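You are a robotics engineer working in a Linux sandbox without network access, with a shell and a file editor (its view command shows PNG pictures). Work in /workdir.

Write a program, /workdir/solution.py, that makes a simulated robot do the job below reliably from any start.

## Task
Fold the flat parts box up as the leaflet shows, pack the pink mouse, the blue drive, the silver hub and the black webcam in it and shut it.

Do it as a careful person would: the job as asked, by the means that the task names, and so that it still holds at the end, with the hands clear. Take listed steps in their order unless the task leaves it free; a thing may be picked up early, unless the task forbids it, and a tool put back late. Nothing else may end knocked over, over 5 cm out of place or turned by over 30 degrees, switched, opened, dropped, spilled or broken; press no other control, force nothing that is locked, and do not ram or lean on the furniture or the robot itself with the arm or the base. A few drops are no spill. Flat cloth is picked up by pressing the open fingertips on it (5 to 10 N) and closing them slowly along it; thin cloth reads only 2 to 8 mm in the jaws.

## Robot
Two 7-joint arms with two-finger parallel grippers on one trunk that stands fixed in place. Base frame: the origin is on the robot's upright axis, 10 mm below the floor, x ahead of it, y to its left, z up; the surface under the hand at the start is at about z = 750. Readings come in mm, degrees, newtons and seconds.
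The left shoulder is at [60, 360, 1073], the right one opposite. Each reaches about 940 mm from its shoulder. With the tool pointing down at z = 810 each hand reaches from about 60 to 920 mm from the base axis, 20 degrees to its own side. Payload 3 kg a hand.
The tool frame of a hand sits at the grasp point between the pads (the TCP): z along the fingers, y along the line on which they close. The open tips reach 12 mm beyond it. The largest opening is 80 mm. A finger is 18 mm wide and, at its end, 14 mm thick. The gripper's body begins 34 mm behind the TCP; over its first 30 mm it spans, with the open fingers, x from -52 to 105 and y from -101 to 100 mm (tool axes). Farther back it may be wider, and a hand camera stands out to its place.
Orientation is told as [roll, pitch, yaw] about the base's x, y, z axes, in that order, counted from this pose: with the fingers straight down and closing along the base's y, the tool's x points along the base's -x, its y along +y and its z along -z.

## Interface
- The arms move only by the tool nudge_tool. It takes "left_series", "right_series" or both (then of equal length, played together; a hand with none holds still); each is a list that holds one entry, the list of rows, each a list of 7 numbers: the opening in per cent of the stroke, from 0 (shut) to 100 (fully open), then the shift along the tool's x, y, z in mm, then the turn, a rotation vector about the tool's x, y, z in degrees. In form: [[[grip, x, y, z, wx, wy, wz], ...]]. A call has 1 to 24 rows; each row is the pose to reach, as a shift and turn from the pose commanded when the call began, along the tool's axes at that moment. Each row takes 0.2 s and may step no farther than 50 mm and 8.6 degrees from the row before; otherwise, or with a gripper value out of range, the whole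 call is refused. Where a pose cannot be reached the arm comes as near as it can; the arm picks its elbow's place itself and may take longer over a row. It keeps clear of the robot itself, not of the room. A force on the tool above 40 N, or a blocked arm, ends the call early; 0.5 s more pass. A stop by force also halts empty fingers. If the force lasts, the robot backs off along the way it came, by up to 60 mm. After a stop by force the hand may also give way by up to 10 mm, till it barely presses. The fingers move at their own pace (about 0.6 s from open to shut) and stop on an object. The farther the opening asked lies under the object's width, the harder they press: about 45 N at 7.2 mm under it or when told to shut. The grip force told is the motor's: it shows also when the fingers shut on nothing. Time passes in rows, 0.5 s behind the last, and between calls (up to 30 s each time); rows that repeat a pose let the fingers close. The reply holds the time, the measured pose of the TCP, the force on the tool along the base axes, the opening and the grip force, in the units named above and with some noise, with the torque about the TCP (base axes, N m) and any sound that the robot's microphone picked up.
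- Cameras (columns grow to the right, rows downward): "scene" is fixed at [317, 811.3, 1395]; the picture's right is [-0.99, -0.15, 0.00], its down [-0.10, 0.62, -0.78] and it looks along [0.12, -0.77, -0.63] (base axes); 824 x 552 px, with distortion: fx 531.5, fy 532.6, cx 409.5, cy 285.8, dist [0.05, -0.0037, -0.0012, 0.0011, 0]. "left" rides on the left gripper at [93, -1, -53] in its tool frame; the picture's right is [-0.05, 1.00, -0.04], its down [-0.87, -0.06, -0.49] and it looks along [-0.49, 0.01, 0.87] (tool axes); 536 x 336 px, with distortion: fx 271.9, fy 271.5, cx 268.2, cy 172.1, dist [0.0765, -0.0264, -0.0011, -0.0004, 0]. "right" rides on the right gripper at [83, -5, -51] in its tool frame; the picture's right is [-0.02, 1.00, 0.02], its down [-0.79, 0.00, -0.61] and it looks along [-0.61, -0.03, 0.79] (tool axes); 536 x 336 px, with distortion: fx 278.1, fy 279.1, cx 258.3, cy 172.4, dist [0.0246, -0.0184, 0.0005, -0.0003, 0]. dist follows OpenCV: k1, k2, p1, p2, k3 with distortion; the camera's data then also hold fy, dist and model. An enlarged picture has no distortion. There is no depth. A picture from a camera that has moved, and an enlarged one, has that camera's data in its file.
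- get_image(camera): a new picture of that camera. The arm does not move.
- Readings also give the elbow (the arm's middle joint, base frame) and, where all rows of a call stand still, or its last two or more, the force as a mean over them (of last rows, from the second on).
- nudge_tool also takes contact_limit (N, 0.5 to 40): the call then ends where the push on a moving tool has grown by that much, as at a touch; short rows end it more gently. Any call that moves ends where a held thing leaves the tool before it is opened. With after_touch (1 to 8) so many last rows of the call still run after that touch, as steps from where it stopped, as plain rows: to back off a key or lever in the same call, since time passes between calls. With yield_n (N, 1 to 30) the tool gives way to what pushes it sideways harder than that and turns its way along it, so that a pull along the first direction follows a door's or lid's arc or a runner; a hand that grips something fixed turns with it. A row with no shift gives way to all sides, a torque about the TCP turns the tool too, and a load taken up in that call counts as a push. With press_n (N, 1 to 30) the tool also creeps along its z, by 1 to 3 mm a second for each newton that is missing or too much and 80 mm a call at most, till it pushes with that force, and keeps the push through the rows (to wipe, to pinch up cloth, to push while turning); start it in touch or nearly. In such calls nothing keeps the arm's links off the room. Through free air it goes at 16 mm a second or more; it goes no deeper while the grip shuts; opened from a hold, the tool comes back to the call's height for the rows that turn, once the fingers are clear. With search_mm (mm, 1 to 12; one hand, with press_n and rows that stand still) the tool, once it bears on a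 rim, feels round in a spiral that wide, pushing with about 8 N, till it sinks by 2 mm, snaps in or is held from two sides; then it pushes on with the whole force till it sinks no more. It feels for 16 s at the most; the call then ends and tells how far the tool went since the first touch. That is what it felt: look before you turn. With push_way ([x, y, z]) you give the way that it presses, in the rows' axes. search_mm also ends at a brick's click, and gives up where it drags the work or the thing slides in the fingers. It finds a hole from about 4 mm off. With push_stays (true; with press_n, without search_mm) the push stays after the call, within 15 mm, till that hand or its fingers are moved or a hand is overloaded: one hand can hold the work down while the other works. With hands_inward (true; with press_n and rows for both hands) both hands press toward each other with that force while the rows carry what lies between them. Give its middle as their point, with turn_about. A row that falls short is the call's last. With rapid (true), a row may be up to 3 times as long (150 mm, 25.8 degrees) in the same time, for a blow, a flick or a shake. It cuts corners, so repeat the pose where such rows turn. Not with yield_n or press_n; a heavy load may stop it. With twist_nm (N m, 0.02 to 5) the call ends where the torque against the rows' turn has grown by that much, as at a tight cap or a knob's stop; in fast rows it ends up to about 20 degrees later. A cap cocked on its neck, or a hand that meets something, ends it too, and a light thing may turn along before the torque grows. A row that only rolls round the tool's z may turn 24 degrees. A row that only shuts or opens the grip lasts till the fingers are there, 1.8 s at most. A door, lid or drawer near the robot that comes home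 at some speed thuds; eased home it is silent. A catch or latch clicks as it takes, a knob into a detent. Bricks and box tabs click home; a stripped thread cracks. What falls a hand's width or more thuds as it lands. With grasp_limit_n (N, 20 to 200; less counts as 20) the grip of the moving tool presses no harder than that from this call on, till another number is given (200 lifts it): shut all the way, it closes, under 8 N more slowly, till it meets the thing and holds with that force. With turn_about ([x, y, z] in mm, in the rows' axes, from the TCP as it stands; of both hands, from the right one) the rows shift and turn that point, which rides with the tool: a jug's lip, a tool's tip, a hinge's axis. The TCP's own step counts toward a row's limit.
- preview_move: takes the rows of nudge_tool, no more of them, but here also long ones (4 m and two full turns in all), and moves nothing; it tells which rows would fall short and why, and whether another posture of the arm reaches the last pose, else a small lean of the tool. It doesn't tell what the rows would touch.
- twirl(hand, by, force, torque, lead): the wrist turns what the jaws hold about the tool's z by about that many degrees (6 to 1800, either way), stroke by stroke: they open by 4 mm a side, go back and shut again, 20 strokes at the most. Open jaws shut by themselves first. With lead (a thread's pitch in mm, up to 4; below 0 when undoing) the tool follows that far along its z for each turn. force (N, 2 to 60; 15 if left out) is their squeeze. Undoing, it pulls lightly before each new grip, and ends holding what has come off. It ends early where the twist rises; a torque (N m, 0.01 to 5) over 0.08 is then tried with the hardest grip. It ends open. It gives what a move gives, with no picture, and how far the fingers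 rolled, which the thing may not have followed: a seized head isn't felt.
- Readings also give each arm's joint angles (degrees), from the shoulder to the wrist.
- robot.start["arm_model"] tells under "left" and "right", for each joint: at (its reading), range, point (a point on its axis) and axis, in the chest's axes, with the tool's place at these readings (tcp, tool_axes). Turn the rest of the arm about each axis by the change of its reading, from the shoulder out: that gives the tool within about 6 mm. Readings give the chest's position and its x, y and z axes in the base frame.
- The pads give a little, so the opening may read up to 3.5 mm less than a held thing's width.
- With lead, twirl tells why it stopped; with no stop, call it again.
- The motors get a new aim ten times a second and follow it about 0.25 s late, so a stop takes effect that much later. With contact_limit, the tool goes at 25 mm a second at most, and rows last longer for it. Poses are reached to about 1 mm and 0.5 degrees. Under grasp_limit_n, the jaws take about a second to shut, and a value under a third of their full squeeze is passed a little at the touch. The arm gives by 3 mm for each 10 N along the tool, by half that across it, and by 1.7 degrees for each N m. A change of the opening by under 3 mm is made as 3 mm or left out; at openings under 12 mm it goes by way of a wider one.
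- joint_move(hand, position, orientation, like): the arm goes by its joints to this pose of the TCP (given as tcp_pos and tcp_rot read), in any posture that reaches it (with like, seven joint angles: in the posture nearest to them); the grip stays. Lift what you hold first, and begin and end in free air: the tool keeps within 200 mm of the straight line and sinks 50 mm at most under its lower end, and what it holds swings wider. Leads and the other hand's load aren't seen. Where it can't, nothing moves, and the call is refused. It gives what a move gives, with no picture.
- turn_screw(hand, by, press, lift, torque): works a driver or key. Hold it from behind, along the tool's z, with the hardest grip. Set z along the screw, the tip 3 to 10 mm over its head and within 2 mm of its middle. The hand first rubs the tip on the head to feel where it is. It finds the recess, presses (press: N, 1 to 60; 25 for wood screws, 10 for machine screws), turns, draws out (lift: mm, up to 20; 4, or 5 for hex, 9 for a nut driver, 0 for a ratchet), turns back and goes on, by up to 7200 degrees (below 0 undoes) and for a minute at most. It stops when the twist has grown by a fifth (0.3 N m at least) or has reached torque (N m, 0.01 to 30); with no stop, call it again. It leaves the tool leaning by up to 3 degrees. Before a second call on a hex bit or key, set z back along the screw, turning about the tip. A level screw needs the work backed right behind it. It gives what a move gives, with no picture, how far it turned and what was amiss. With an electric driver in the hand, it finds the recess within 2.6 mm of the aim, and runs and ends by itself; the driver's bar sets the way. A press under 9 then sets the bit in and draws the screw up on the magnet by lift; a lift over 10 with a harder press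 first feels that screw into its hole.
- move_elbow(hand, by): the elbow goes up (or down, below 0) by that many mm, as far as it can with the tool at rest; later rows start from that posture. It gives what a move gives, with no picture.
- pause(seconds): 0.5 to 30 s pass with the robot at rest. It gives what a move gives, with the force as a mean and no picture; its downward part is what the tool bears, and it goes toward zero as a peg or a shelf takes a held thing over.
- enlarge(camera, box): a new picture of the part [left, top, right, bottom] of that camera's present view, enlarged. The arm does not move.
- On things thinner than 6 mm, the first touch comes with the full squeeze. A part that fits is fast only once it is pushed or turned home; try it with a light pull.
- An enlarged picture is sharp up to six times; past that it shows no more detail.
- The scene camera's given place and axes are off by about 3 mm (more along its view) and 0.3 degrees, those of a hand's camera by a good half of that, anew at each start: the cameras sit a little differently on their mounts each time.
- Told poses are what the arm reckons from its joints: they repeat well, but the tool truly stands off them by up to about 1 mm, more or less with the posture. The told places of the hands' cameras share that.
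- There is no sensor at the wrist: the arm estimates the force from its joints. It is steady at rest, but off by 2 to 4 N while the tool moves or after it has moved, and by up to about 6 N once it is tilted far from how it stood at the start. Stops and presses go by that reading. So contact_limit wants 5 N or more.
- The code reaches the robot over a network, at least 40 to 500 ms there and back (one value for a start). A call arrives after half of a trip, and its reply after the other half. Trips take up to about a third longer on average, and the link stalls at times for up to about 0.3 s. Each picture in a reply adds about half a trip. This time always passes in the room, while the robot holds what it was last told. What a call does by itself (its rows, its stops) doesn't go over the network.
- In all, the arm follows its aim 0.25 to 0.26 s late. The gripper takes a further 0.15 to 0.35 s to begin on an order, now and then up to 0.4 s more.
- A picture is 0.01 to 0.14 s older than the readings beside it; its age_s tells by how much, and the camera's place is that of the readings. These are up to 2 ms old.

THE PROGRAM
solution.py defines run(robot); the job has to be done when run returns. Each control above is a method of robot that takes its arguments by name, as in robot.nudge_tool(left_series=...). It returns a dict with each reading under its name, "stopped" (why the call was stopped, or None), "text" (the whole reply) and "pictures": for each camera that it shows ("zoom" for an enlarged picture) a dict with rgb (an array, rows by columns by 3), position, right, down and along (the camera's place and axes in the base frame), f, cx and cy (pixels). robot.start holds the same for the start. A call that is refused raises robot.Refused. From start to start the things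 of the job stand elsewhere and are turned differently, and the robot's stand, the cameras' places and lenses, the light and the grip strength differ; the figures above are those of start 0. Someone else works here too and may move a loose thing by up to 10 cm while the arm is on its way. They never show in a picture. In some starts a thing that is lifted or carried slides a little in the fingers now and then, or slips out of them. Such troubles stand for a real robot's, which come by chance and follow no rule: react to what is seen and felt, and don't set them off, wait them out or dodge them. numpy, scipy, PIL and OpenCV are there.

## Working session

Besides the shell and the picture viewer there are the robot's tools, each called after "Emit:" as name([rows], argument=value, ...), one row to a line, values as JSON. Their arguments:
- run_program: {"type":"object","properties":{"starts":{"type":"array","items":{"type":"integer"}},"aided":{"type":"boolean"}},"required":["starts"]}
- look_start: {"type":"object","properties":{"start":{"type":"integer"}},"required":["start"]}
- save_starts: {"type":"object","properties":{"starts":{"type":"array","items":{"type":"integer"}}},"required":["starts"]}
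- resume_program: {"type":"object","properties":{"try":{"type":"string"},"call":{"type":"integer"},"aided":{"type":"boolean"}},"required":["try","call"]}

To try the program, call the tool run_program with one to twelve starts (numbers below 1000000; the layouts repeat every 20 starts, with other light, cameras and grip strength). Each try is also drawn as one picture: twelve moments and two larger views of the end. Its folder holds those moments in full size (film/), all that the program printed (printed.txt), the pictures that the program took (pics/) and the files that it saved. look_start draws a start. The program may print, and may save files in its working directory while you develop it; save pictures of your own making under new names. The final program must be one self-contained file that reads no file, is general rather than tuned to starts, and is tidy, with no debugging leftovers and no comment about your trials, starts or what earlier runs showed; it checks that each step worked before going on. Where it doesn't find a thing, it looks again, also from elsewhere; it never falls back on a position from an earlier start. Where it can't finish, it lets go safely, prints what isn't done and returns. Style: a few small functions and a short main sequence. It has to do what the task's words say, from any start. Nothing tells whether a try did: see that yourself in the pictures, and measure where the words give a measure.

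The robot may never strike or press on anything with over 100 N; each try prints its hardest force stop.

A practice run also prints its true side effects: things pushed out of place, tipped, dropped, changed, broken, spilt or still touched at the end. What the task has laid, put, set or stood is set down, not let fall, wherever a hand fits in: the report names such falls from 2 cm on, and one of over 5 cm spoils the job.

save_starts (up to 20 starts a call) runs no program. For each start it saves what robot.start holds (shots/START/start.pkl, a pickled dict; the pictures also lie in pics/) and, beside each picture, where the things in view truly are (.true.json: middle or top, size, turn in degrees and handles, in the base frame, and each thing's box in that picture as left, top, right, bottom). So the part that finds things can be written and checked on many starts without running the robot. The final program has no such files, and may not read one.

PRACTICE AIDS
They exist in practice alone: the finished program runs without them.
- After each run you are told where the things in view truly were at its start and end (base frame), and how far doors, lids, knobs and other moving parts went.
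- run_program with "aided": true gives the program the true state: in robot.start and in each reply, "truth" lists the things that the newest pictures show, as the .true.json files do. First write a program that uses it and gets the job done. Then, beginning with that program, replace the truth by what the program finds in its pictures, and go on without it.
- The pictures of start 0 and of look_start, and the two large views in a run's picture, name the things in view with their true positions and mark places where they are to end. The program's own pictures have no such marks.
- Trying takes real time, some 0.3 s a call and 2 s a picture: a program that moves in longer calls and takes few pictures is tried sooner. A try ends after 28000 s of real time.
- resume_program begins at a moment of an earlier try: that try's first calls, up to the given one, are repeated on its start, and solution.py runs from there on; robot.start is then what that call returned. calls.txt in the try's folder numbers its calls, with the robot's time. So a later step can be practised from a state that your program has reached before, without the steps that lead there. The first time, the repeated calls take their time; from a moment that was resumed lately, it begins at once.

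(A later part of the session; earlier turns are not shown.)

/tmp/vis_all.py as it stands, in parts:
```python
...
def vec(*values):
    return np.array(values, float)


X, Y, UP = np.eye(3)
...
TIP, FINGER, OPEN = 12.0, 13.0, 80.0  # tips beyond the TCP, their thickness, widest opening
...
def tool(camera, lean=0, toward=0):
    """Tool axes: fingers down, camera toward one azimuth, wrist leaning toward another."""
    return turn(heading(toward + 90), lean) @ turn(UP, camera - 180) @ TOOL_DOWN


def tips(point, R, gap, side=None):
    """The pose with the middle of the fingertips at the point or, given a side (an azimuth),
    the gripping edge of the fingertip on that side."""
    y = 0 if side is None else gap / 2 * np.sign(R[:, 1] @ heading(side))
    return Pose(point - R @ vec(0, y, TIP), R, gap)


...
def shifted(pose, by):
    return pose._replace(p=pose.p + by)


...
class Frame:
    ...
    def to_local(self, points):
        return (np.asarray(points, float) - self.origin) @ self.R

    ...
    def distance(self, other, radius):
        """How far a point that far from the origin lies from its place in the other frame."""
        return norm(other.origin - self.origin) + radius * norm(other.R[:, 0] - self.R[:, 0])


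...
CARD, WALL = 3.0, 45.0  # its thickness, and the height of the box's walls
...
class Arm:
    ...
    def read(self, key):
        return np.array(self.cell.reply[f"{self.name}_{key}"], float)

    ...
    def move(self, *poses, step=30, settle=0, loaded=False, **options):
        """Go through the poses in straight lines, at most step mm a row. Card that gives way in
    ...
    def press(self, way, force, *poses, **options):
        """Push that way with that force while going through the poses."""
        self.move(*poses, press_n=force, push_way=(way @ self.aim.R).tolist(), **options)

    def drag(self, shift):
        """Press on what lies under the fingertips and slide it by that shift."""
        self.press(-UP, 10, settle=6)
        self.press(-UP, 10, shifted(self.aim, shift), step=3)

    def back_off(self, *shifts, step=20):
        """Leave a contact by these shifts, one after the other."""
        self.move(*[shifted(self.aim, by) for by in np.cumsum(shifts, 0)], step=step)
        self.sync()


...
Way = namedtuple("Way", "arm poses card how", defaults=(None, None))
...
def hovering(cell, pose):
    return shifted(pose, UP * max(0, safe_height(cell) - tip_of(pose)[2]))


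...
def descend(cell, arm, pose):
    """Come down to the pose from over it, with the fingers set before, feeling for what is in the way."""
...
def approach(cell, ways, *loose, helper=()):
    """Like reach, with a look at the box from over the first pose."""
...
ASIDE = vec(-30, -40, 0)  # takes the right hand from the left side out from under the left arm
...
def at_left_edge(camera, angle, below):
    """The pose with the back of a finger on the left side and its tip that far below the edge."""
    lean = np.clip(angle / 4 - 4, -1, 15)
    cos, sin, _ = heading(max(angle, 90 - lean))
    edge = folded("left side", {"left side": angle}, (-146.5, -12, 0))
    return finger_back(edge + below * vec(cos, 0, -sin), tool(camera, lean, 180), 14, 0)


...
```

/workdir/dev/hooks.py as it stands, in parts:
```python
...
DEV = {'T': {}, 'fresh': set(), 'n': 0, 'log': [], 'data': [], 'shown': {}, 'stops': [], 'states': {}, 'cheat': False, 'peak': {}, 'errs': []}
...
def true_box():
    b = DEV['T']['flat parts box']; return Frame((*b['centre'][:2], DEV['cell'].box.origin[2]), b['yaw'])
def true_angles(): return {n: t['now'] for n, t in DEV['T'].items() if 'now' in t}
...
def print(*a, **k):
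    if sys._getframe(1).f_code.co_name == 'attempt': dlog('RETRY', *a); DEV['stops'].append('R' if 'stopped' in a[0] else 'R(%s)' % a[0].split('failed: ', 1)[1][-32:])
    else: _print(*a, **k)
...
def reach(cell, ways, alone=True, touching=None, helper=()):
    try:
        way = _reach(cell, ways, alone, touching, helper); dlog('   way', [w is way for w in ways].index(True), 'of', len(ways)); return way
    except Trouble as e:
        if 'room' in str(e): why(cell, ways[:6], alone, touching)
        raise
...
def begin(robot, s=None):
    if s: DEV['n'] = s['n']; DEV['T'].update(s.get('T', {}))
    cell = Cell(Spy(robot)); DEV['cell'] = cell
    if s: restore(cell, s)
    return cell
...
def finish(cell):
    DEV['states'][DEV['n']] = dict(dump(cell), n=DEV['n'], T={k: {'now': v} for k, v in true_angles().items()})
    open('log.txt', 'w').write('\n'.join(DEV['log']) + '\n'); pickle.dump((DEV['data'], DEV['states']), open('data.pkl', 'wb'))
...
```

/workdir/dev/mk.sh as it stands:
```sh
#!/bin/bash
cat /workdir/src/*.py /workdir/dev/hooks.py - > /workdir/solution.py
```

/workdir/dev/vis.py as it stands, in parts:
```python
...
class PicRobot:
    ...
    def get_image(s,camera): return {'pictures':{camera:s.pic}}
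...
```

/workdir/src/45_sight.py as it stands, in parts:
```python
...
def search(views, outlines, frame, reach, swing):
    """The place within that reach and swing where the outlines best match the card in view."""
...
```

```bash
cd /workdir && grep -h -E "raise_left|flatten" runs/1[12]?_start*/summary.txt -H | grep " N" | cut -c6-200 | tail -20; sed -n 175,250p src/62_tray.py; for s in 131_start212 131_start227; do sed -n '30,75p' runs/$s/calls.txt | awk '{printf "%s:%s%s ",$1,$2,($4=="nudge_tool"?"":substr($4,1,1))}'; echo; done
```

```text
110_start47/summary.txt:@188 flatten_side ls lbe=-32 lfe=-31 ls=92 e2,2,2 #209 flatten_s 40 N  R 
120_start14/summary.txt:@28 raise_left_s ls=44 e1,2,1 #48 rub_edge_ 40 N  R 
120_start48/summary.txt:@29 raise_left_s ls=48 e2,3,4,3,3 #39 hold_down 40 N  R R(the left side springs back) 
120_start60/summary.txt:@28 raise_left_s ls=45 e1,1,0 #48 rub_edge_ 40 N  R 
120_start62/summary.txt:@26 raise_left_s ls=45 e1,1,1,1 #45 rub_edge_ 40 N  R #66 rub_edge_ 40 N  R 
120_start72/summary.txt:@28 raise_left_s ls=17 e2,1,1,1,1 #48 rub_edge_ 40 N  R #72 rub_edge_ 40 N  R #96 rub_edge_ 40 N  R R(the left side springs back) FAIL the left side springs back
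121_start72/summary.txt:@141 flatten_side ls lbe=-32 lfe=-32 ls=92 e1,3,1 #164 flatten_s 40 N  R 
123_start100/summary.txt:@28 raise_left_s ls=63 e0,0,1 #48 rub_edge_ 40 N  R 
123_start104/summary.txt:@30 raise_left_s ls=69 e1,1,1 #56 raise_lef 40 N  R 
123_start114/summary.txt:@143 flatten_side ls lbe=-32 lfe=-32 ls=92 rs=90 e2,1,1 #166 flatten_s 47 N  R 
124_start116/summary.txt:@140 flatten_side ls lbe=-32 lfe=-31 ls=92 e1,1lbe+31,2 #163 flatten_s 42 N  R 
125_start127/summary.txt:@169 flatten_side ls lbe=-32 lfe=-32 ls=92 e1,5,1 #192 flatten_s 44 N  R 
125_start132/summary.txt:@28 raise_left_s ls=67 e1,1!,1,0,1,1 #48 rub_edge_ 40 N  R R(the left side springs back) 
125_start134/summary.txt:@36 raise_left_s ls=63 e0,1!,0,2 #55 rub_edge_ 40 N  R 
126_start157/summary.txt:@150 flatten_side ls lbe=-31 lfe=-31 ls=91 e1,1lbe+31,2 #173 flatten_s 40 N  R 
127_start165/summary.txt:@36 raise_left_s ls=69 e1,0 #65 rise 40 N  
127_start167/summary.txt:@28 raise_left_s ls=67 e2,2,1 #48 rub_edge_ 40 N  R 
127_start169/summary.txt:@28 raise_left_s ls=68 e1,0 #37 descend the force on the tool changed by as much #56 rise 40 N  
    right, poses, *_ = take_hold(cell, approach(cell, ways, helper=holds[0].poses), "left side")
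    hold_down(cell, reach(cell, holds, alone=False, helper=poses), 22)
    right.move(*poses, step=15)
    rise(cell, cell.left, 60)
    right.move(*poses[::-1], step=15)
    cell.angles["right side"] = sprung(50)
    withdraw(cell)
    confirm(cell, cell.left, "right side", 13)


def hold_side(cell, holder, helper, *loose):
    """Hold the side that leaves the other hand room for those poses."""
    side = "right side" if holder is cell.left else "left side"
    grips = [side_grip(side, *vec(48, camera, lean) * -holder.sign)
             for camera, lean in product((90, -90), (30, 15))]
    take_hold(cell, approach(cell, [Way(holder, [grip]) for grip in grips], *loose, helper=helper), side)


def flatten_side(cell, name):
    """Sweep the side over and press it down, so that it springs back to upright."""
    def sweeping(camera, angle):
        x, y, z = folded(name, {name: angle}, (143 * sign, 45 * sign, 0))
        lower, wider = vec(13, 3.5) * max(heading(angle)[0], 0)
        return tips(vec(x + (8 + wider) * sign, y, max(z - lower, 2)), tool(camera), 24)

    sign = sign_of(name)
    holder, arm = cell.arms if sign < 0 else cell.arms[::-1]
    ways = [Way(arm, [sweeping(camera, angle) for angle in range(20, 141, 10)]) for camera in (180, 0)]
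    hold_side(cell, holder, ways[0].poses[::3], name)
    poses, way = reach(cell, ways, alone=False).poses, vec(-0.37 * sign, 0, -0.93)
    descend(cell, arm, shifted(poses[0], 7 * sign * X))
    arm.move(*poses, step=6)
    for _ in range(6):
        arm.press(way, 29, settle=9)
        if tip_of(arm.measured())[2] < 20:
            break
        arm.move(shifted(arm.aim, -6 * way), step=4)
    arm.back_off(-20 * way, -35 * way)
    cell.angles.update({ear: -35 for ear in PANELS if PANELS[ear].parent == name}, **{name: 90})
    withdraw(cell)
    confirm(cell, cell.left, name, 78)


def ways_to_sweep(cell, arm, name):
    """Ways to push an ear round. On the side that is not held, the hand turns with the ear and
    pushes it near the floor, or that side would give way."""
    def pushing(lean, toward, camera, angle):
        spot = sign_of(name) * (124 if held else 111), -arm.sign * 116, -11 if camera % 180 else -8
        R = tool(camera, lean, toward) if held else tool(camera + max(angle, 0), 0.72 * lean, toward)
        return tips(folded(name, {PANELS[name].parent: 90, name: angle}, spot), R, 0)

    held, away = sign_of(name) == arm.sign, -90 * arm.sign
    angles = np.linspace(min(cell.angles[name], 40) - 42, 172, 20)
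    leans = (0, 0), (14, away), (20, away - 45), (20, away + 45), (25, 0)
    for lean, camera in product(leans, (away, 180, 0) if held else (180, 0)):
        first, *rest = [pushing(*lean, camera, angle) for angle in (*angles, *angles[angles > 65][::-1])]
        yield Way(arm, [shifted(first, 8 * sign_of(name) * X), *rest])


def fold_ear(cell, name):
    """One hand holds the box, the other pushes the ear nearly onto its side: it springs back to square."""
    holder, arm = cell.arms if "front" in name else cell.arms[::-1]
    ways = list(ways_to_sweep(cell, arm, name))
    hold_side(cell, holder, ways[0].poses[::3], name)
    poses = reach(cell, ways, alone=False).poses
    descend(cell, arm, poses[0])
    arm.move(*poses, step=10)
    cell.angles[name] = 90
    withdraw(cell)
    confirm(cell, cell.left, name, 60)


def ways_to_tip(cell, name, y, leans, angles):
    """Ways to fold a wall that lies on the table by tipping the floor up, held by its right side."""
    for angle, lean, camera in product(angles, leans, (90, -90)):
        grip, stages = side_grip("right side", y, camera, lean), np.linspace(0, angle, 8)
30:84.3j 31:84.3g 32:86.2 33:86.3g 34:88.6 35:89.5 36:90.7 37:93.3 38:95.5 39:99.0j 40:100.1j 41:101.7 42:102.7 43:103.8 44:105.6 45:108.4 46:109.7 47:111.5 48:112.4 49:114.2 50:116.0 51:120.2j 52:122.8j 53:122.9g 54:127.3j 55:129.6j 56:129.7g 57:150.6j 58:150.7g 59:152.5 60:152.6g 61:154.8 62:155.8 63:157.0 64:159.6 65:161.7 66:165.3j 67:167.2j 68:168.0 69:168.9 70:170.2 71:171.7 72:174.5 73:175.7 74:177.5 75:178.5 
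30:94.4j 31:94.8g 32:97.1 33:97.4g 34:100.1 35:101.3 36:102.8 37:105.6 38:108.0 39:111.7j 40:113.8 41:115.0 42:116.4 43:118.3 44:121.3 45:122.7 46:124.8 47:126.7 48:128.7 49:130.7 50:135.1j 51:137.8j 52:138.2g 53:143.1j 54:145.5j 55:145.9g 56:166.9j 57:167.2g 58:169.4 59:169.8g 60:172.3 61:173.6 62:175.0 63:177.8 64:180.3 65:184.2j 66:185.2 67:186.4 68:187.9 69:189.7 70:192.8 71:194.4 72:196.6 73:198.6 74:200.7 75:205.1j 
```

```bash
cd /workdir && dev/lg 127 167 38 50; echo; dev/lg 123 100 43 49; echo; dev/lg 125 132 43 49; echo; dev/lg 125 134 50 56; echo;  for r in 126_start144 126_start145 126_start150 126_start152 127_start160 127_start163 127_start172; do grep rub_edge runs/$r/log.txt | cut -c1-120 | sed -n 2,6p; echo; done; dev/lg 126 157 166 174; echo; dev/lg 125 127 186 193; echo; dev/lg 127 165 61 66
```

```text
#38 hold_down l 51,12,7 ln25 F-7,4,22 g79.8:0N  box+0,+2,+0.4
#39 reach r -210,-52,110 ln0 F0,0,0 g80.1:0N oF-6,4,21 box+0,+2,+0.4
   way 0 of 2
#40 descend r -210,-52,110 ln0 F-0,0,-0 g13.5:0N oF-6,4,21 box+0,+2,+0.4
#41 descend r -210,-52,110 ln0 F0,0,-0 g13.5:0N oF-6,4,22 box+0,+2,+0.4
#42 descend r -209,-51,64 ln0 F-0,-0,0 g13.5:0N oF-6,4,23 box+0,+2,+0.4
#43 descend r -210,-52,38 ln0 F-0,-0,1 g13.5:0N oF-6,4,21 box+0,+2,+0.4
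#44 rub_edge_ r -171,-12,-0 ln1 F-1,1,1 g13.5:0N oF-6,4,21 box+0,+2,+0.4
#45 rub_edge_ r -166,-12,-0 ln1 F-5,-1,2 g12.6:0N oF-5,3,21 
#46 rub_edge_ r -166,-12,-0 ln1 F-15,-3,4 g11.1:0N oF-4,3,23 
#47 rub_edge_ r -160,-13,10 ln0 F-5,0,-2 g12.6:0N oF2,3,20 box+6,+1,+0.4 ls=12
#48 rub_edge_ r -159,-12,17 ln1 F0,-1,1 g13.5:0N  box+5,+1,+0.4 ls=0
   !! stopped in row 2 (left hand): 40 N 
RETRY raise left side failed: the right arm stopped in row 2 (left hand): the force on the tool passed its limit at 40 N (the readings are f
#49 rise r -159,-13,109 ln1 F0,1,-0 g13.5:0N  box+6,+2,+0.4
#50 rise l 54,12,109 ln25 F1,2,2 g80.1:0N  box+6,+2,+0.4

#43 descend r -210,-52,64 ln0 F1,-1,1 g14.2:0N oF-6,1,24 
#44 descend r -210,-52,39 ln0 F-0,-1,1 g14.2:0N oF-6,1,23 
#45 rub_edge_ r -171,-12,0 ln1 F-1,-1,1 g14.2:0N oF-6,1,23 
#46 rub_edge_ r -166,-12,0 ln1 F-4,-1,4 g13.1:0N oF-6,1,23 
#47 rub_edge_ r -161,-12,0 ln1 F-13,-3,6 g11.0:0N oF1,1,20 box+4,+1,+0.1
#48 rub_edge_ r -161,-12,0 ln1 F-1,-3,3 g14.0:0N  box+7,+0,+0.1
   !! stopped in row 2 (left hand): 40 N 
RETRY raise left side failed: the right arm stopped in row 2 (left hand): the force on the tool passed its limit at 40 N (the readings are f
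#49 let_go r -161,-12,0 ln1 F-1,-2,1 g32.0:0N  box+16,+2,+1.1

#43 descend r -210,-52,63 ln0 F-0,0,1 g13.6:0N oF-6,-2,22 
#44 descend r -209,-52,39 ln0 F1,1,0 g13.6:0N oF-6,-2,22 
#45 rub_edge_ r -171,-11,1 ln1 F1,0,4 g13.6:0N oF-5,-2,21 
#46 rub_edge_ r -167,-12,1 ln1 F-5,-0,4 g12.9:0N oF-5,-2,21 
#47 rub_edge_ r -163,-12,1 ln1 F-13,-2,7 g11.9:0N oF-1,-0,21 box+3,+1,+0.4
#48 rub_edge_ r -162,-13,1 ln1 F1,2,0 g13.6:0N  box+7,+1,+0.4
   !! stopped in row 3 (left hand): 40 N 
RETRY raise left side failed: the right arm stopped in row 3 (left hand): the force on the tool passed its limit at 40 N (the readings are f
#49 let_go r -161,-13,1 ln1 F2,1,1 g43.8:0N  box+21,+3,+1.4

#50 descend r -209,-52,110 ln0 F0,0,2 g13.5:0N oF-4,-1,21 
#51 descend r -209,-52,64 ln0 F-1,-0,2 g13.5:0N oF-4,-1,21 
#52 descend r -209,-52,40 ln0 F-0,0,1 g13.5:0N oF-3,-1,21 
#53 rub_edge_ r -170,-12,1 ln1 F-1,-2,5 g13.5:0N oF-3,-1,21 
#54 rub_edge_ r -166,-12,1 ln1 F-6,-2,4 g12.9:0N oF-3,-1,21 
#55 rub_edge_ r -163,-13,1 ln1 F-2,0,3 g13.5:0N  box+4,+0,-0.2
   !! stopped in row 4 (left hand): 40 N 
RETRY raise left side failed: the right arm stopped in row 4 (left hand): the force on the tool passed its limit at 40 N (the readings are f
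#56 let_go r -164,-12,1 ln1 F1,-2,3 g43.9:1N  box+19,+3,+0.8

#45 rub_edge_ r -166,-12,0 ln1 F-2,1,2 g13.6:0N oF-5,1,22 box+2,+1,+0.1
#46 rub_edge_ r -161,-11,0 ln1 F-14,-2,3 g11.5:0N oF1,1,21 box+5,+2,+0.1
#47 rub_edge_ r -157,-12,8 ln1 F-12,0,-3 g11.5:0N oF5,1,20 box+7,+1,+0.1 ls=10
#48 rub_edge_ r -152,-12,20 ln4 F-10,-3,0 g11.7:0N oF7,2,21 box+9,+2,+1.1 ls=28
#49 rub_edge_ r -144,-12,29 ln7 F-10,-4,4 g12.0:0N oF8,2,20 box+9,+3,+1.1 ls=45

#54 rub_edge_ r -166,-12,-0 ln1 F-3,-2,-0 g14.3:0N oF-5,2,22 box+2,+2,-0.3
#55 rub_edge_ r -159,-12,-1 ln1 F-11,-0,2 g13.3:0N oF2,1,22 box+9,+2,-0.3
#56 rub_edge_ r -154,-13,10 ln1 F-11,1,-2 g13.1:0N oF6,1,22 box+10,+3,+0.7 ls=14
#57 rub_edge_ r -148,-12,22 ln4 F-12,-2,1 g13.1:0N oF7,1,21 box+11,+3,+0.7 ls=33
#58 rub_edge_ r -140,-12,30 ln7 F-8,-3,3 g13.6:0N oF7,1,21 box+11,+3,+0.7 ls=50

#53 rub_edge_ r -166,-12,0 ln1 F-7,-2,4 g12.8:0N oF-4,1,21 
#54 rub_edge_ r -163,-12,1 ln2 F-14,-3,6 g11.5:0N oF-1,1,20 box+3,+0,-0.5
#55 rub_edge_ r -160,-12,8 ln1 F-10,-3,-4 g11.8:0N oF3,0,22 box+5,+0,+0.5 ls=10
#56 rub_edge_ r -154,-13,20 ln4 F-9,-3,-2 g11.8:0N oF5,2,22 box+6,+1,+0.5 ls=28
#57 rub_edge_ r -148,-13,28 ln7 F-10,-3,2 g12.2:0N oF6,1,20 box+6,+1,+0.5 ls=42

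#46 rub_edge_ r -167,-12,0 ln1 F-9,0,3 g13.5:0N oF-5,3,22 
#47 rub_edge_ r -164,-12,1 ln1 F-14,1,4 g12.9:0N oF-1,-0,20 box+3,+1,-0.5
#48 rub_edge_ r -159,-13,10 ln1 F-10,-2,-2 g13.2:0N oF3,-1,24 box+7,+1,+0.5 ls=12
#49 rub_edge_ r -154,-13,21 ln4 F-11,-2,-1 g13.2:0N oF3,-0,24 box+8,+0,+0.5 ls=29
#50 rub_edge_ r -147,-13,29 ln7 F-11,-4,3 g13.2:0N oF5,-1,20 box+8,+0,+0.5 ls=45

#54 rub_edge_ r -166,-12,1 ln1 F-3,1,3 g13.3:0N oF-6,0,22 box+2,+0,+0.1
#55 rub_edge_ r -161,-12,1 ln1 F-12,-3,5 g11.9:0N oF0,2,22 box+5,-0,+0.1
#56 rub_edge_ r -157,-13,10 ln1 F-12,-1,-1 g11.9:0N oF4,0,23 box+8,+0,+0.1 ls=12
#57 rub_edge_ r -152,-13,21 ln4 F-10,-3,-0 g12.2:0N oF5,-0,22 box+9,+0,+0.1 ls=29
#58 rub_edge_ r -146,-13,29 ln7 F-10,-4,3 g12.5:0N oF5,0,23 box+9,+0,+0.1 ls=44

#54 rub_edge_ r -167,-11,1 ln1 F-5,1,4 g12.5:0N oF-3,4,21 
#55 rub_edge_ r -164,-12,1 ln1 F-14,-0,7 g10.9:0N oF-1,4,21 box+2,-2,-0.6
#56 rub_edge_ r -160,-13,9 ln1 F-10,-2,-3 g11.3:0N oF2,3,22 box+4,-2,+0.4 ls=11
#57 rub_edge_ r -155,-13,19 ln4 F-11,-3,-1 g11.3:0N oF5,1,21 box+6,-1,+0.4 ls=27
#58 rub_edge_ r -148,-13,29 ln7 F-11,-4,3 g11.3:0N oF4,2,22 box+6,-1,+0.4 ls=43

#46 rub_edge_ r -166,-12,1 ln1 F-3,-0,5 g13.3:0N oF-6,-2,22 
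#47 rub_edge_ r -162,-12,1 ln1 F-14,-2,6 g11.5:0N oF-1,-1,24 box+3,-0,+0.2
#48 rub_edge_ r -158,-13,9 ln1 F-12,-3,-2 g11.8:0N oF4,-0,22 box+6,-0,+0.2 ls=11
#49 rub_edge_ r -153,-13,21 ln4 F-10,-1,-1 g12.2:0N oF6,-1,21 box+7,-0,+0.2 ls=29
#50 rub_edge_ r -146,-13,29 ln7 F-11,-4,5 g12.2:0N oF6,-1,21 box+7,-0,+0.2 ls=45

#166 descend r -159,-45,2 ln0 F-1,2,0 g24.2:0N  
#167 flatten_s r -84,-44,35 ln0 F-2,0,3 g24.2:0N  box+2,+0,+1.1 ls=129
#168 flatten_s r -80,-44,31 ln0 F-4,-1,6 g23.9:0N  box+2,+0,+1.1 lbe=-2 lfe=-2 ls=137
#169 flatten_s r -74,-44,25 ln0 F-10,-6,22 g23.9:0N  box+3,+0,+1.1 lbe=-21 lfe=-21 ls=147
#170 flatten_s r -74,-44,25 ln0 F-3,-0,9 g23.9:0N  box+3,+0,+1.1 lbe=-26 lfe=-26
#171 flatten_s r -72,-44,21 ln0 F-10,-6,25 g23.9:0N  box+3,+0,+1.1 lbe=-43 lfe=-42 ls=153
#172 flatten_s r -72,-44,21 ln0 F-0,1,11 g23.9:0N  box+3,+0,+1.1 lbe=-50 lfe=-49
#173 flatten_s r -70,-44,19 ln0 F-4,-0,5 g24.2:0N  box+3,+0,+1.1 lbe=-65 lfe=-64 ls=158
   !! stopped in row 6 (right hand): 40 N 
RETRY flatten side: left side failed: the right arm stopped in row 6 (right hand): the force on the tool passed its limit at 40 N (the readi
#174 rise r -70,-44,108 ln0 F0,-0,0 g24.2:0N  box+2,+1,+0.1 lfe=-31 ls=91

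#186 flatten_s r -84,-46,35 ln0 F-4,-1,0 g24.2:0N  box+2,+0,+1.4 ls=128
#187 flatten_s r -80,-45,31 ln0 F-4,-1,2 g24.2:0N  box+2,+0,+1.4 lbe=-1 ls=135
#188 flatten_s r -73,-44,25 ln0 F-10,-9,24 g23.9:0N  box+3,+0,+1.4 lbe=-20 lfe=-20 ls=147
#189 flatten_s r -73,-44,25 ln0 F-2,-3,11 g23.9:0N  box+3,+0,+1.4 lbe=-25 lfe=-25
#190 flatten_s r -71,-44,21 ln0 F-10,-10,24 g23.9:0N  box+3,+0,+1.4 lbe=-42 lfe=-42 ls=153
#191 flatten_s r -71,-44,20 ln0 F-1,-3,9 g23.9:0N  box+3,+0,+1.4 lbe=-52 lfe=-51
#192 flatten_s r -69,-44,18 ln0 F-4,-2,4 g24.2:0N  box+3,+0,+1.4 lbe=-64 lfe=-64 ls=158
   !! stopped in row 5 (right hand): 44 N 
RETRY flatten side: left side failed: the right arm stopped in row 5 (right hand): the force on the tool passed its limit at 44 N (the readi
#193 let_go r -69,-42,19 ln1 F-3,-1,4 g44.3:0N  box+3,+0,+1.4

#61 raise_lef r -106,-12,29 ln15 F-5,-1,-3 g13.7:0N oF5,1,22 box-3,+2,+0.7 ls=122
#62 raise_lef r -97,-12,25 ln15 F-7,-4,-1 g13.3:0N oF6,1,21 box-3,+2,+0.7 lbe=-2 lfe=-2 ls=136
#63 raise_lef r -174,-52,23 ln15 F-1,-0,-2 g14.4:0N oF5,1,22 box-3,+2,+0.7 ls=69
#64 rise r -175,-51,109 ln15 F0,-1,-4 g14.4:0N oF5,1,22 box-4,+2,+0.7
#65 rise l 46,12,7 ln24 F1,1,1 g79.8:0N  box-4,+2,+0.7
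   !! stopped in row 2 (left hand): 40 N 
#66 stand_by r -63,-190,129 ln10 F-1,-1,-2 g14.4:0N  box-4,+2,+0.7
```

```bash
cd /workdir && python - <<'E'
import glob,re,collections
S=collections.defaultdict(list)
for f in sorted(glob.glob('runs/12[0-7]_start*/log.txt')):
    t=open(f).read()
    if '===== raise_left_s' not in t: continue
    t=t.split('===== raise_left_s')[1].split('=====')[0]; st=int(f.split('start')[1].split('/')[0])
    for att in t.split('RETRY')[:]:
        w=re.findall(r'way (\d+) of 12',att)
        if not w or 'rub_edge' not in att: continue
        S[int(w[-1])].append(('%d'%(st%20))+('!' if '!! stopped in row' in att and re.search(r'!! stopped in row \d+ \(left hand\): 4',att) else ''))
for k in sorted(S): print(k,[(a,b,c) for a in(0,30,60) for b in(15,25) for c in(0,180)][k],' '.join(sorted(S[k],key=lambda s:int(s.strip('!')))))
E
```

```text
0 (0, 15, 0) 18 18
2 (0, 25, 0) 0! 0 0! 0 0 0 2! 2! 2 2 2 2 2 3 3 3 5 5 5 5! 6 6 6 7 7 7 7! 7 8 8 9 9 9 9! 10 10 10 11 11 12! 12! 12! 12 12 12 12! 12 12 12 13 13 14! 14 14 14 14! 14 14 14 15 15 16 16 16 17 17 19 19
6 (30, 25, 0) 1 1 8 18 18
10 (60, 25, 0) 1 1 4 4 4 4
```

```bash
cd /workdir && cat > dev/rubtest <<'G'
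#!/bin/bash
# rubtest run start call 'variants'
/workdir/dev/mk.sh <<F
S = $(/workdir/dev/st $1 $2 $3)
def run(robot):
    cell = begin(robot, S); DEV['step'] = 'x'; left, arm = cell.arms; camera = -90
    poses = [at_left_edge(camera, angle, 0.7) for angle in (0, 8, 16, 24, 32, 45)]
    first = shifted(at_left_edge(camera, 15, 9), ASIDE + 36 * UP - 14 * X)
    hold = lambda toward, lean: Way(cell.left, [tips(vec(50, 12, CARD + lean / 10), tool(toward, lean, toward), OPEN)])
    approach(cell, [hold(0, 25)], helper=[first]); left.move(hovering(cell, hold(0, 25).poses[0])); home = cell.box
    reach(cell, [Way(arm, [first, *poses])], alone=False); descend(cell, arm, first)
    for force, stays, toward, lean in $4:
        out = ''
        try:
            p = hold(toward, lean).poses[0]
            left.move(shifted(p, 25 * UP))
            with suppress(Trouble): left.move(p, step=8, contact_limit=12)
            left.press(-UP, force, settle=8, **({'push_stays': True} if stays else {}))
            arm.move(shifted(poses[0], vec(-4.5, 0, 40)), shifted(poses[0], -4.5 * X), step=10)
            out += '%.0f ' % left.force()[2]
            arm.move(shifted(poses[0], 2 * X), step=3)
            arm.press(X, 15, settle=6); out += '%.0f ' % left.force()[2]
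            arm.aim = poses[0]
            arm.press(X, 15, *poses[1:3], step=3); out += '%.0f ' % left.force()[2]
            arm.press(X, 13, settle=5); out += '%.0f R%.0f ' % (left.force()[2], arm.force()[0])
        except Trouble as e: out += 'STOP' + str(e)[22:45]
        print(force, stays, toward, lean, out, 'ls%.0f' % true_angles()['left side'], 'dx%.0f' % cell.box.to_local(true_box().origin)[0])
        arm.back_off(-12 * X, 40 * UP); left.back_off(25 * UP); cell.robot.get_image(camera='left'); cell.box = true_box()
        if home.distance(cell.box, 0) > 9:
            left.move(shifted(hold(toward, lean).poses[0], UP), step=8); left.drag(cell.box.to_local(home.origin) * (1, 1, 0)); left.back_off(25 * UP); cell.robot.get_image(camera='left'); cell.box = true_box()
    finish(cell)
F
G
chmod +x dev/rubtest; dev/rubtest 120 72 28 '[(22,1,0,25),(22,0,0,25),(17,1,0,25),(26,0,0,25)]*6'
```

```text
(no output)
```

Emit:
resume_program(try="120_start72", call=28, aided=true)

```text
start 72: the program crashed; ended at 502 s after 332 calls; force stops 8, the hardest at 40 N; side effects: the hand isn't clear of sp box; picture: runs/141_start72/film.png
truly, at the start (base frame, mm): flat parts box middle [391.0, 219.0, 740.0], turned 3.0 degrees; pink mouse middle [449.0, -101.0, 755.0], turned -125.0 degrees; flat parts box inside top [391.0, 221.0, 741.0], turned 3.0 degrees; blue drive middle [458.0, -7.0, 747.0], turned -22.0 degrees; silver hub middle [618.0, -48.0, 747.0], turned -4.0 degrees; black webcam middle [589.0, 109.0, 752.0], turned 20.0 degrees; flat parts box right lid wing middle [495.0, 430.0, 740.0], turned to 0.0 degrees (shut 90.0, open 0.0); flat parts box right back ear middle [510.0, 328.0, 740.0], turned to 0.0 degrees (shut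 90.0, open 0.0); box leaflet middle [767.0, 303.0, 871.0], turned -76.0 degrees; flat parts box lid middle [381.0, 422.0, 740.0], turned to 0.0 degrees (shut 90.0, open 0.0); flat parts box lid flap middle [377.0, 516.0, 740.0], turned to 0.0 degrees (shut 90.0, open 0.0); flat parts box back wall middle [386.0, 323.0, 740.0], turned to -0.0 degrees (shut 90.0, open 0.0); flat parts box right side middle [515.0, 225.0, 740.0], turned to 0.0 degrees (shut 90.0, open 0.0); flat parts box left lid wing middle [267.0, 420.0, 740.0], turned to 0.0 degrees (shut 90.0, open 0.0)
truly, at the end (base frame, mm): flat parts box middle [402.0, 219.0, 740.0], turned 7.0 degrees; pink mouse middle [449.0, -101.0, 755.0], turned -125.0 degrees; flat parts box inside top [402.0, 221.0, 742.0], turned 7.0 degrees; blue drive middle [458.0, -7.0, 747.0], turned -22.0 degrees; flat parts box right side middle [525.0, 233.0, 740.0], turned to 0.3 degrees (shut 90.0, open 0.0); flat parts box left side middle [279.0, 205.0, 740.0], turned to 0.0 degrees (shut 90.0, open 0.0); flat parts box back wall middle [390.0, 323.0, 740.0], turned to 0.0 degrees (shut 90.0, open 0.0); flat parts box right back ear middle [513.0, 336.0, 740.0], turned to 0.0 degrees (shut 90.0, open 0.0); flat parts box left front ear middle [291.0, 99.0, 740.0], turned to 0.0 degrees (shut 90.0, open 0.0); flat parts box front wall middle [414.0, 116.0, 740.0], turned to 0.0 degrees (shut 90.0, open 0.0); flat parts box left back ear middle [267.0, 308.0, 740.0], turned to 0.1 degrees (shut 90.0, open 0.0); flat parts box wall top middle [417.0, 90.0, 740.0], turned to -0.0 degrees (shut 90.0, open 0.0); flat parts box inner wall middle [420.0, 65.0, 740.0], turned to -0.0 degrees (shut 90.0, open 0.0); flat parts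 box lid middle [379.0, 421.0, 740.0], turned to -0.0 degrees (shut 90.0, open 0.0); flat parts box right lid wing middle [492.0, 437.0, 740.0], turned to 0.2 degrees (shut 90.0, open 0.0); flat parts box left lid wing middle [265.0, 411.0, 740.0], turned to 0.0 degrees (shut 90.0, open 0.0)
truly, parts that move: flat parts box right lid wing turns from 90 (shut) to 0 (open) degrees: 0 at the start, 0 to 0.2 on the way, 0.2 at the end; flat parts box right back ear turns from 90 (shut) to 0 (open) degrees: 0 at the start, 0 to 0.1 on the way, 0 at the end; flat parts box lid turns from 90 (shut) to 0 (open) degrees: 0 at the start, 0 to 0 on the way, -0 at the end; flat parts box lid flap turns from 90 (shut) to 0 (open) degrees: 0 at the start, 0 to 0 on the way, 0 at the end; flat parts box back wall turns from 90 (shut) to 0 (open) degrees: -0 at the start, -0 to -0 on the way, 0 at the end; flat parts box right side turns from 90 (shut) to 0 (open) degrees: 0 at the start, 0 to 0.3 on the way, 0.3 at the end; flat parts box left lid wing turns from 90 (shut) to 0 (open) degrees: 0 at the start, 0 to 0 on the way, 0 at the end; flat parts box left back ear turns from 90 (shut) to 0 (open) degrees: 0 at the start, 0 to 0.1 on the way, 0.1 at the end
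22 1 0 25 22 21 22 22 R-14  ls12 dx9
22 0 0 25 22 17 14 13 R-13  ls12 dx11
17 1 0 25 18 16 17 16 R-13  ls11 dx10
26 0 0 25 STOPin row 7 (right hand):  ls0 dx0
22 1 0 25 22 20 23 22 R-13  ls13 dx7
22 0 0 25 21 18 16 15 R-13  ls12 dx8
17 1 0 25 18 17 18 18 R-12  ls12 dx9
26 0 0 25 24 17 19 17 R-12  ls12 dx11
22 1 0 25 22 23 STOPin row 2 (left hand): t ls1 dx9
22 0 0 25 22 16 16 14 R-12  ls13 dx12
17 1 0 25 19 17 19 16 R-13  ls12 dx9
26 0 0 25 25 STOPin row 3 (left hand): t ls0 dx5
22 1 0 25 22 23 20 21 R-13  ls12 dx9
22 0 0 25 21 16 STOPin row 2 (left hand): t ls1 dx12
17 1 0 25 16 15 17 19 R-9  ls12 dx13
26 0 0 25 28 22 19 19 R-13  ls11 dx8
22 1 0 25 21 STOPin row 3 (left hand): t ls0 dx4
22 0 0 25 22 STOPin row 5 (left hand): t ls0 dx6
17 1 0 25 15 STOPin row 5 (left hand): t ls0 dx8
26 0 0 25 24 19 19 18 R-11  ls12 dx12
22 1 0 25 21 21 22 23 R-12  ls12 dx6
22 0 0 25 21 19 17 17 R-12  ls11 dx7
Traceback (most recent call last):
  File "solution.py", line 1962, in run
    arm.back_off(-12 * X, 40 * UP); left.back_off(25 * UP); cell.robot.get_image(camera='left'); cell.box = true_box()
                                    ~~~~~~~~~~~~~^^^^^^^^^
  File "solution.py", line 401, in back_off
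    self.move(*[shifted(self.aim, by) for by in np.cumsum(shifts, 0)], step=step)
    ~~~~~~~~~^^^^^^^^^^^^^^^^^^^^^^^^^^^^^^^^^^^^^^^^^^^^^^^^^^^^^^^^^^^^^^^^^^^^
  File "solution.py", line 370, in move
    self.check()
    ~~~~~~~~~~^^
  File "solution.py", line 376, in check
    raise Trouble(f"the {self.name} arm {reply['stopped'] or 'does not reach'}")
<run_path>.Trouble: the left arm stopped in row 2 (left hand): the force on the tool passed its limit at 40 N (the readings are from after the stop); the commanded pose is now the measured one
```

```bash
cd /workdir && python - <<'E'
p='dev/rubtest'; s=open(p).read()
s=s.replace("arm.back_off(-12 * X, 40 * UP); left.back_off(25 * UP); cell.robot","arm.back_off(-12 * X, 40 * UP); lift(); cell.robot").replace("(1, 1, 0)); left.back_off(25 * UP);","(1, 1, 0)); lift();")
s=s.replace("    for force, stays","""    def lift():
        try: left.back_off(25 * UP)
        except Trouble: print('  STOP on rising'); left.back_off(25 * UP)
    for force, stays""")
open(p,'w').write(s)
E
dev/rubtest 120 72 28 '[(22,1,0,15)]*9+[(22,1,0,6)]*9+[(22,1,60,25)]*9+[(22,1,0,20)]*9'
```

```text
(no output)
```

Emit:
resume_program(try="120_start72", call=28, aided=true)

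```text
start 72: the program crashed; ended at 294 s after 175 calls; force stops 6, the hardest at 40 N; side effects: sp box is still touched; picture: runs/142_start72/film.png
truly, at the start (base frame, mm): flat parts box middle [391.0, 219.0, 740.0], turned 3.0 degrees; pink mouse middle [449.0, -101.0, 755.0], turned -125.0 degrees; flat parts box inside top [391.0, 221.0, 741.0], turned 3.0 degrees; blue drive middle [458.0, -7.0, 747.0], turned -22.0 degrees; silver hub middle [618.0, -48.0, 747.0], turned -4.0 degrees; black webcam middle [589.0, 109.0, 752.0], turned 20.0 degrees; flat parts box right lid wing middle [495.0, 430.0, 740.0], turned to 0.0 degrees (shut 90.0, open 0.0); flat parts box right back ear middle [510.0, 328.0, 740.0], turned to 0.0 degrees (shut 90.0, open 0.0); box leaflet middle [767.0, 303.0, 871.0], turned -76.0 degrees; flat parts box lid middle [381.0, 422.0, 740.0], turned to 0.0 degrees (shut 90.0, open 0.0); flat parts box lid flap middle [377.0, 516.0, 740.0], turned to 0.0 degrees (shut 90.0, open 0.0); flat parts box back wall middle [386.0, 323.0, 740.0], turned to -0.0 degrees (shut 90.0, open 0.0); flat parts box right side middle [515.0, 225.0, 740.0], turned to 0.0 degrees (shut 90.0, open 0.0); flat parts box left lid wing middle [267.0, 420.0, 740.0], turned to 0.0 degrees (shut 90.0, open 0.0)
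truly, at the end (base frame, mm): flat parts box middle [403.0, 218.0, 740.0], turned 4.0 degrees; flat parts box inside top [403.0, 220.0, 741.0], turned 4.0 degrees; blue drive middle [458.0, -7.0, 747.0], turned -22.0 degrees; black webcam middle [598.0, 109.0, 752.0], turned 18.0 degrees; flat parts box left side middle [279.0, 210.0, 740.0], turned to 0.0 degrees (shut 90.0, open 0.0); flat parts box right side middle [527.0, 226.0, 740.0], turned to 0.0 degrees (shut 90.0, open 0.0); flat parts box back wall middle [396.0, 322.0, 740.0], turned to 0.0 degrees (shut 90.0, open 0.0); flat parts box right back ear middle [520.0, 330.0, 740.0], turned to 0.0 degrees (shut 90.0, open 0.0); flat parts box left front ear middle [286.0, 104.0, 740.0], turned to 0.0 degrees (shut 90.0, open 0.0); flat parts box front wall middle [409.0, 114.0, 740.0], turned to 0.0 degrees (shut 90.0, open 0.0); flat parts box left back ear middle [272.0, 313.0, 740.0], turned to 0.0 degrees (shut 90.0, open 0.0); flat parts box wall top middle [411.0, 88.0, 740.0], turned to -0.0 degrees (shut 90.0, open 0.0); flat parts box inner wall middle [413.0, 63.0, 740.0], turned to 0.0 degrees (shut 90.0, open 0.0); flat parts box lid middle [389.0, 421.0, 740.0], turned to -0.0 degrees (shut 90.0, open 0.0); flat parts box right lid wing middle [503.0, 431.0, 740.0], turned to 0.0 degrees (shut 90.0, open 0.0); flat parts box left lid wing middle [275.0, 416.0, 740.0], turned to 0.0 degrees (shut 90.0, open 0.0)
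truly, parts that move: flat parts box right lid wing turns from 90 (shut) to 0 (open) degrees: 0 at the start, 0 to 0 on the way, 0 at the end; flat parts box right back ear turns from 90 (shut) to 0 (open) degrees: 0 at the start, 0 to 0 on the way, 0 at the end; flat parts box lid turns from 90 (shut) to 0 (open) degrees: 0 at the start, 0 to 0 on the way, -0 at the end; flat parts box lid flap turns from 90 (shut) to 0 (open) degrees: 0 at the start, 0 to 0 on the way, 0 at the end; flat parts box back wall turns from 90 (shut) to 0 (open) degrees: -0 at the start, -0 to -0 on the way, 0 at the end; flat parts box right side turns from 90 (shut) to 0 (open) degrees: 0 at the start, 0 to 0 on the way, 0 at the end; flat parts box left lid wing turns from 90 (shut) to 0 (open) degrees: 0 at the start, 0 to 0 on the way, 0 at the end; flat parts box right front ear turns from 90 (shut) to 0 (open) degrees: -0 at the start, -0 to 0.3 on the way, 0.2 at the end
22 1 0 15 22 24 21 21 R-13  ls12 dx7
22 1 0 15 22 23 23 23 R-13  ls13 dx6
  STOP on rising
22 1 0 15 22 22 21 21 R-13  ls12 dx6
22 1 0 15 23 20 21 22 R-12  ls12 dx8
22 1 0 15 22 22 STOPin row 2 (left hand): t ls1 dx8
22 1 0 15 23 STOPin row 3 (left hand): t ls0 dx3
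22 1 0 15 22 22 STOPin row 3 (left hand): t ls1 dx9
22 1 0 15 23 20 23 22 R-12  ls13 dx6
22 1 0 15 22 21 21 21 R-13  ls12 dx7
22 1 0 6 22 22 STOPin row 2 (left hand): t ls0 dx8
22 1 0 6 22 22 STOPin row 3 (left hand): t ls1 dx11
22 1 0 6 23 22 20 23 R-13  ls12 dx7
Traceback (most recent call last):
  File "solution.py", line 1965, in run
    arm.back_off(-12 * X, 40 * UP); lift(); cell.robot.get_image(camera='left'); cell.box = true_box()
    ~~~~~~~~~~~~^^^^^^^^^^^^^^^^^^
  File "solution.py", line 401, in back_off
    self.move(*[shifted(self.aim, by) for by in np.cumsum(shifts, 0)], step=step)
    ~~~~~~~~~^^^^^^^^^^^^^^^^^^^^^^^^^^^^^^^^^^^^^^^^^^^^^^^^^^^^^^^^^^^^^^^^^^^^
  File "solution.py", line 370, in move
    self.check()
    ~~~~~~~~~~^^
  File "solution.py", line 376, in check
    raise Trouble(f"the {self.name} arm {reply['stopped'] or 'does not reach'}")
<run_path>.Trouble: the right arm does not reach
```

```bash
cd /workdir && ls && cat src/90_job.py && cat src/80_shut.py
```

```text
dev
old
pics
runs
shots
solution.py
src
start0
# ---------------------------------------------------------------- the job

FOLDING = [
    (raise_left_side,), (place_box, "tray"), (raise_right_side,),
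    (flatten_side, "right side"), (flatten_side, "left side"),
    *[(fold_ear, f"{corner} ear") for corner in ("left back", "left front", "right front", "right back")],
    (raise_front_wall,), (roll_front_wall,), (press_front_wall,),
    (place_box, "lid"), (raise_back_wall,), *[(bend_panel, name) for name in BENDS],
    (fold_wing, "right wing"), (fold_wing, "left wing"),
]
STEPS = [(survey,), *FOLDING, *[(pack, name) for name in THINGS], (shut,), (park,)]


def described(step, *arguments):
    return ": ".join([step.__name__.replace("_", " "), *arguments])


def clear_way(cell, trouble):
    """Undo what may hinder the folding: things that were moved, and a box that stands too tight."""
    with suppress(Trouble):
        put_back(cell)
        if cell.work and isinstance(trouble, NoRoom):
            place_box(cell, cell.work, trouble)
    withdraw(cell)


def attempt(cell, step, *arguments, tries=5):
    """Do the step; where it goes wrong, take the hands off, clear the way and begin it again."""
    for remaining in reversed(range(tries)):
        try:
            return step(cell, *arguments)
        except Trouble as trouble:
            print(f"{described(step, *arguments)} failed: {trouble}")
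            withdraw(cell)
            if not remaining:
                raise
            if (step, *arguments) in FOLDING:
                clear_way(cell, trouble)


def run(robot):
    cell = Cell(robot)
    for done, step in enumerate(STEPS):
        try:
            attempt(cell, *step)
        except Trouble:
            print("Not done:", "; ".join(described(*left) for left in STEPS[done:]))
            return
    print("The box is folded, packed and shut.")
# ---------------------------------------------------------------- shutting

HALF_SHUT, TUCKING = 56, range(58, 83, 2)  # angles of the lid's crease


def behind_lid(slope):
    """The pose that pushes the lid's far end with the sides of both fingers."""
    R = tool(90, 22, 90)
    corner = folded("lid", {"back wall": min(slope, 90), "lid": max(slope - 90, 0)}, (0, 280, 0))
    return tips(corner + R @ (9, 0, min(20, corner[2] - 8)), R, OPEN)


def astride_hinge(camera, lid):
    """The pose with one finger as a stop behind the back wall and the other one on the lid."""
    return tips(vec(0, 84, 36), tool(camera, 96 - lid, 90), OPEN, 90)


def before_box(y, z):
    return over_wall(0, -90, y, z, 30, OPEN)


def before_flap(lid, flap):
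    """The pose of the right hand whose fingertips hold the flap at these crease angles."""
    _, y, z = folded("flap", {"back wall": 90, "lid": lid, "flap": flap}, (0, 303, 0))
    return before_box(y - 7, max(z - 4, 59))


def way_to_shut(cell, camera):
    """The left hand's poses: up to where the box needs no holding, over to half shut, and down."""
    rest = min(cell.angles["back wall"] + cell.angles["lid"], 40)
    on_lid = folded("lid", {"back wall": 90, "lid": 40}, (0, 249, 0))
    up = [shifted(behind_lid(rest), 50 * Y), *map(behind_lid, np.linspace(rest, 114, 10)),
          finger_back(on_lid, tool(camera, 30, 90), OPEN, -90)]
    over = [shifted(astride_hinge(camera, 50), 9 * Y), astride_hinge(camera, HALF_SHUT)]
    down = [astride_hinge(camera, lid) for lid in TUCKING]
    return Way(cell.left, up + over + down, [standing_edges({})], (up, over, down))


def swing_lid_over(cell, up, over):
    descend(cell, cell.left, up[0])
    cell.angles.update({"back wall": sprung(90), "lid": sprung(HALF_SHUT)})
    cell.left.move(*up, step=12)
    if tip_of(cell.right.measured())[2] < WALL - 2:
        raise Trouble("the right hand slips off the front wall")
    cell.right.back_off(18 * UP, -45 * Y)
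    cell.left.move(*over, step=8)


def tuck_flap(cell, down):
    """The right hand guides the flap in behind the front wall while the left one brings the lid down."""
    left, right = cell.arms
    right.move(before_box(-115, 175), before_flap(HALF_SHUT - 10, 0))
    right.move(*[before_flap(HALF_SHUT, flap) for flap in range(15, 106, 15)], step=8)
    for lid, pose in zip(TUCKING, down):
        left.move(pose, step=2)
        right.move(before_flap(lid, min(110, 182 - lid)), step=3)
    right.back_off(-60 * Y)
    left.move(shifted(down[-1], -6 * UP), step=2)
    left.press(-UP, 15, settle=9)
    left.back_off(vec(0, 4, 12))


def confirm_shut(cell):
    """See that the lid stays down, from as high as an open one would stand."""
    ways = [Way(arm, [tips(vec(0, -40, safe_height(cell)) + 60 * heading(camera), tool(camera), OPEN)])
            for arm, camera in product(cell.arms, (180, 0))]
    views = views_over(cell, reach(cell, ways))
    _, angles, share = match_box(views, cell.box, dict.fromkeys(PANELS, 90.0), ["lid"])
    if share < 0.55 or angles["back wall"] + angles["lid"] < 175:
        raise Trouble("the lid springs back")


def shut(cell):
    """The right hand holds the box down till the left one has pushed the lid over."""
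    hold_down(cell, approach(cell, [Way(cell.right, [before_box(-78, 51)])]), 18)
    up, over, down = reach(cell, [way_to_shut(cell, camera) for camera in (180, 0)], alone=False).how
    swing_lid_over(cell, up, over)
    tuck_flap(cell, down)
    confirm_shut(cell)


def park(cell):
    for arm in cell.arms:
        stand_by(cell, arm)
```

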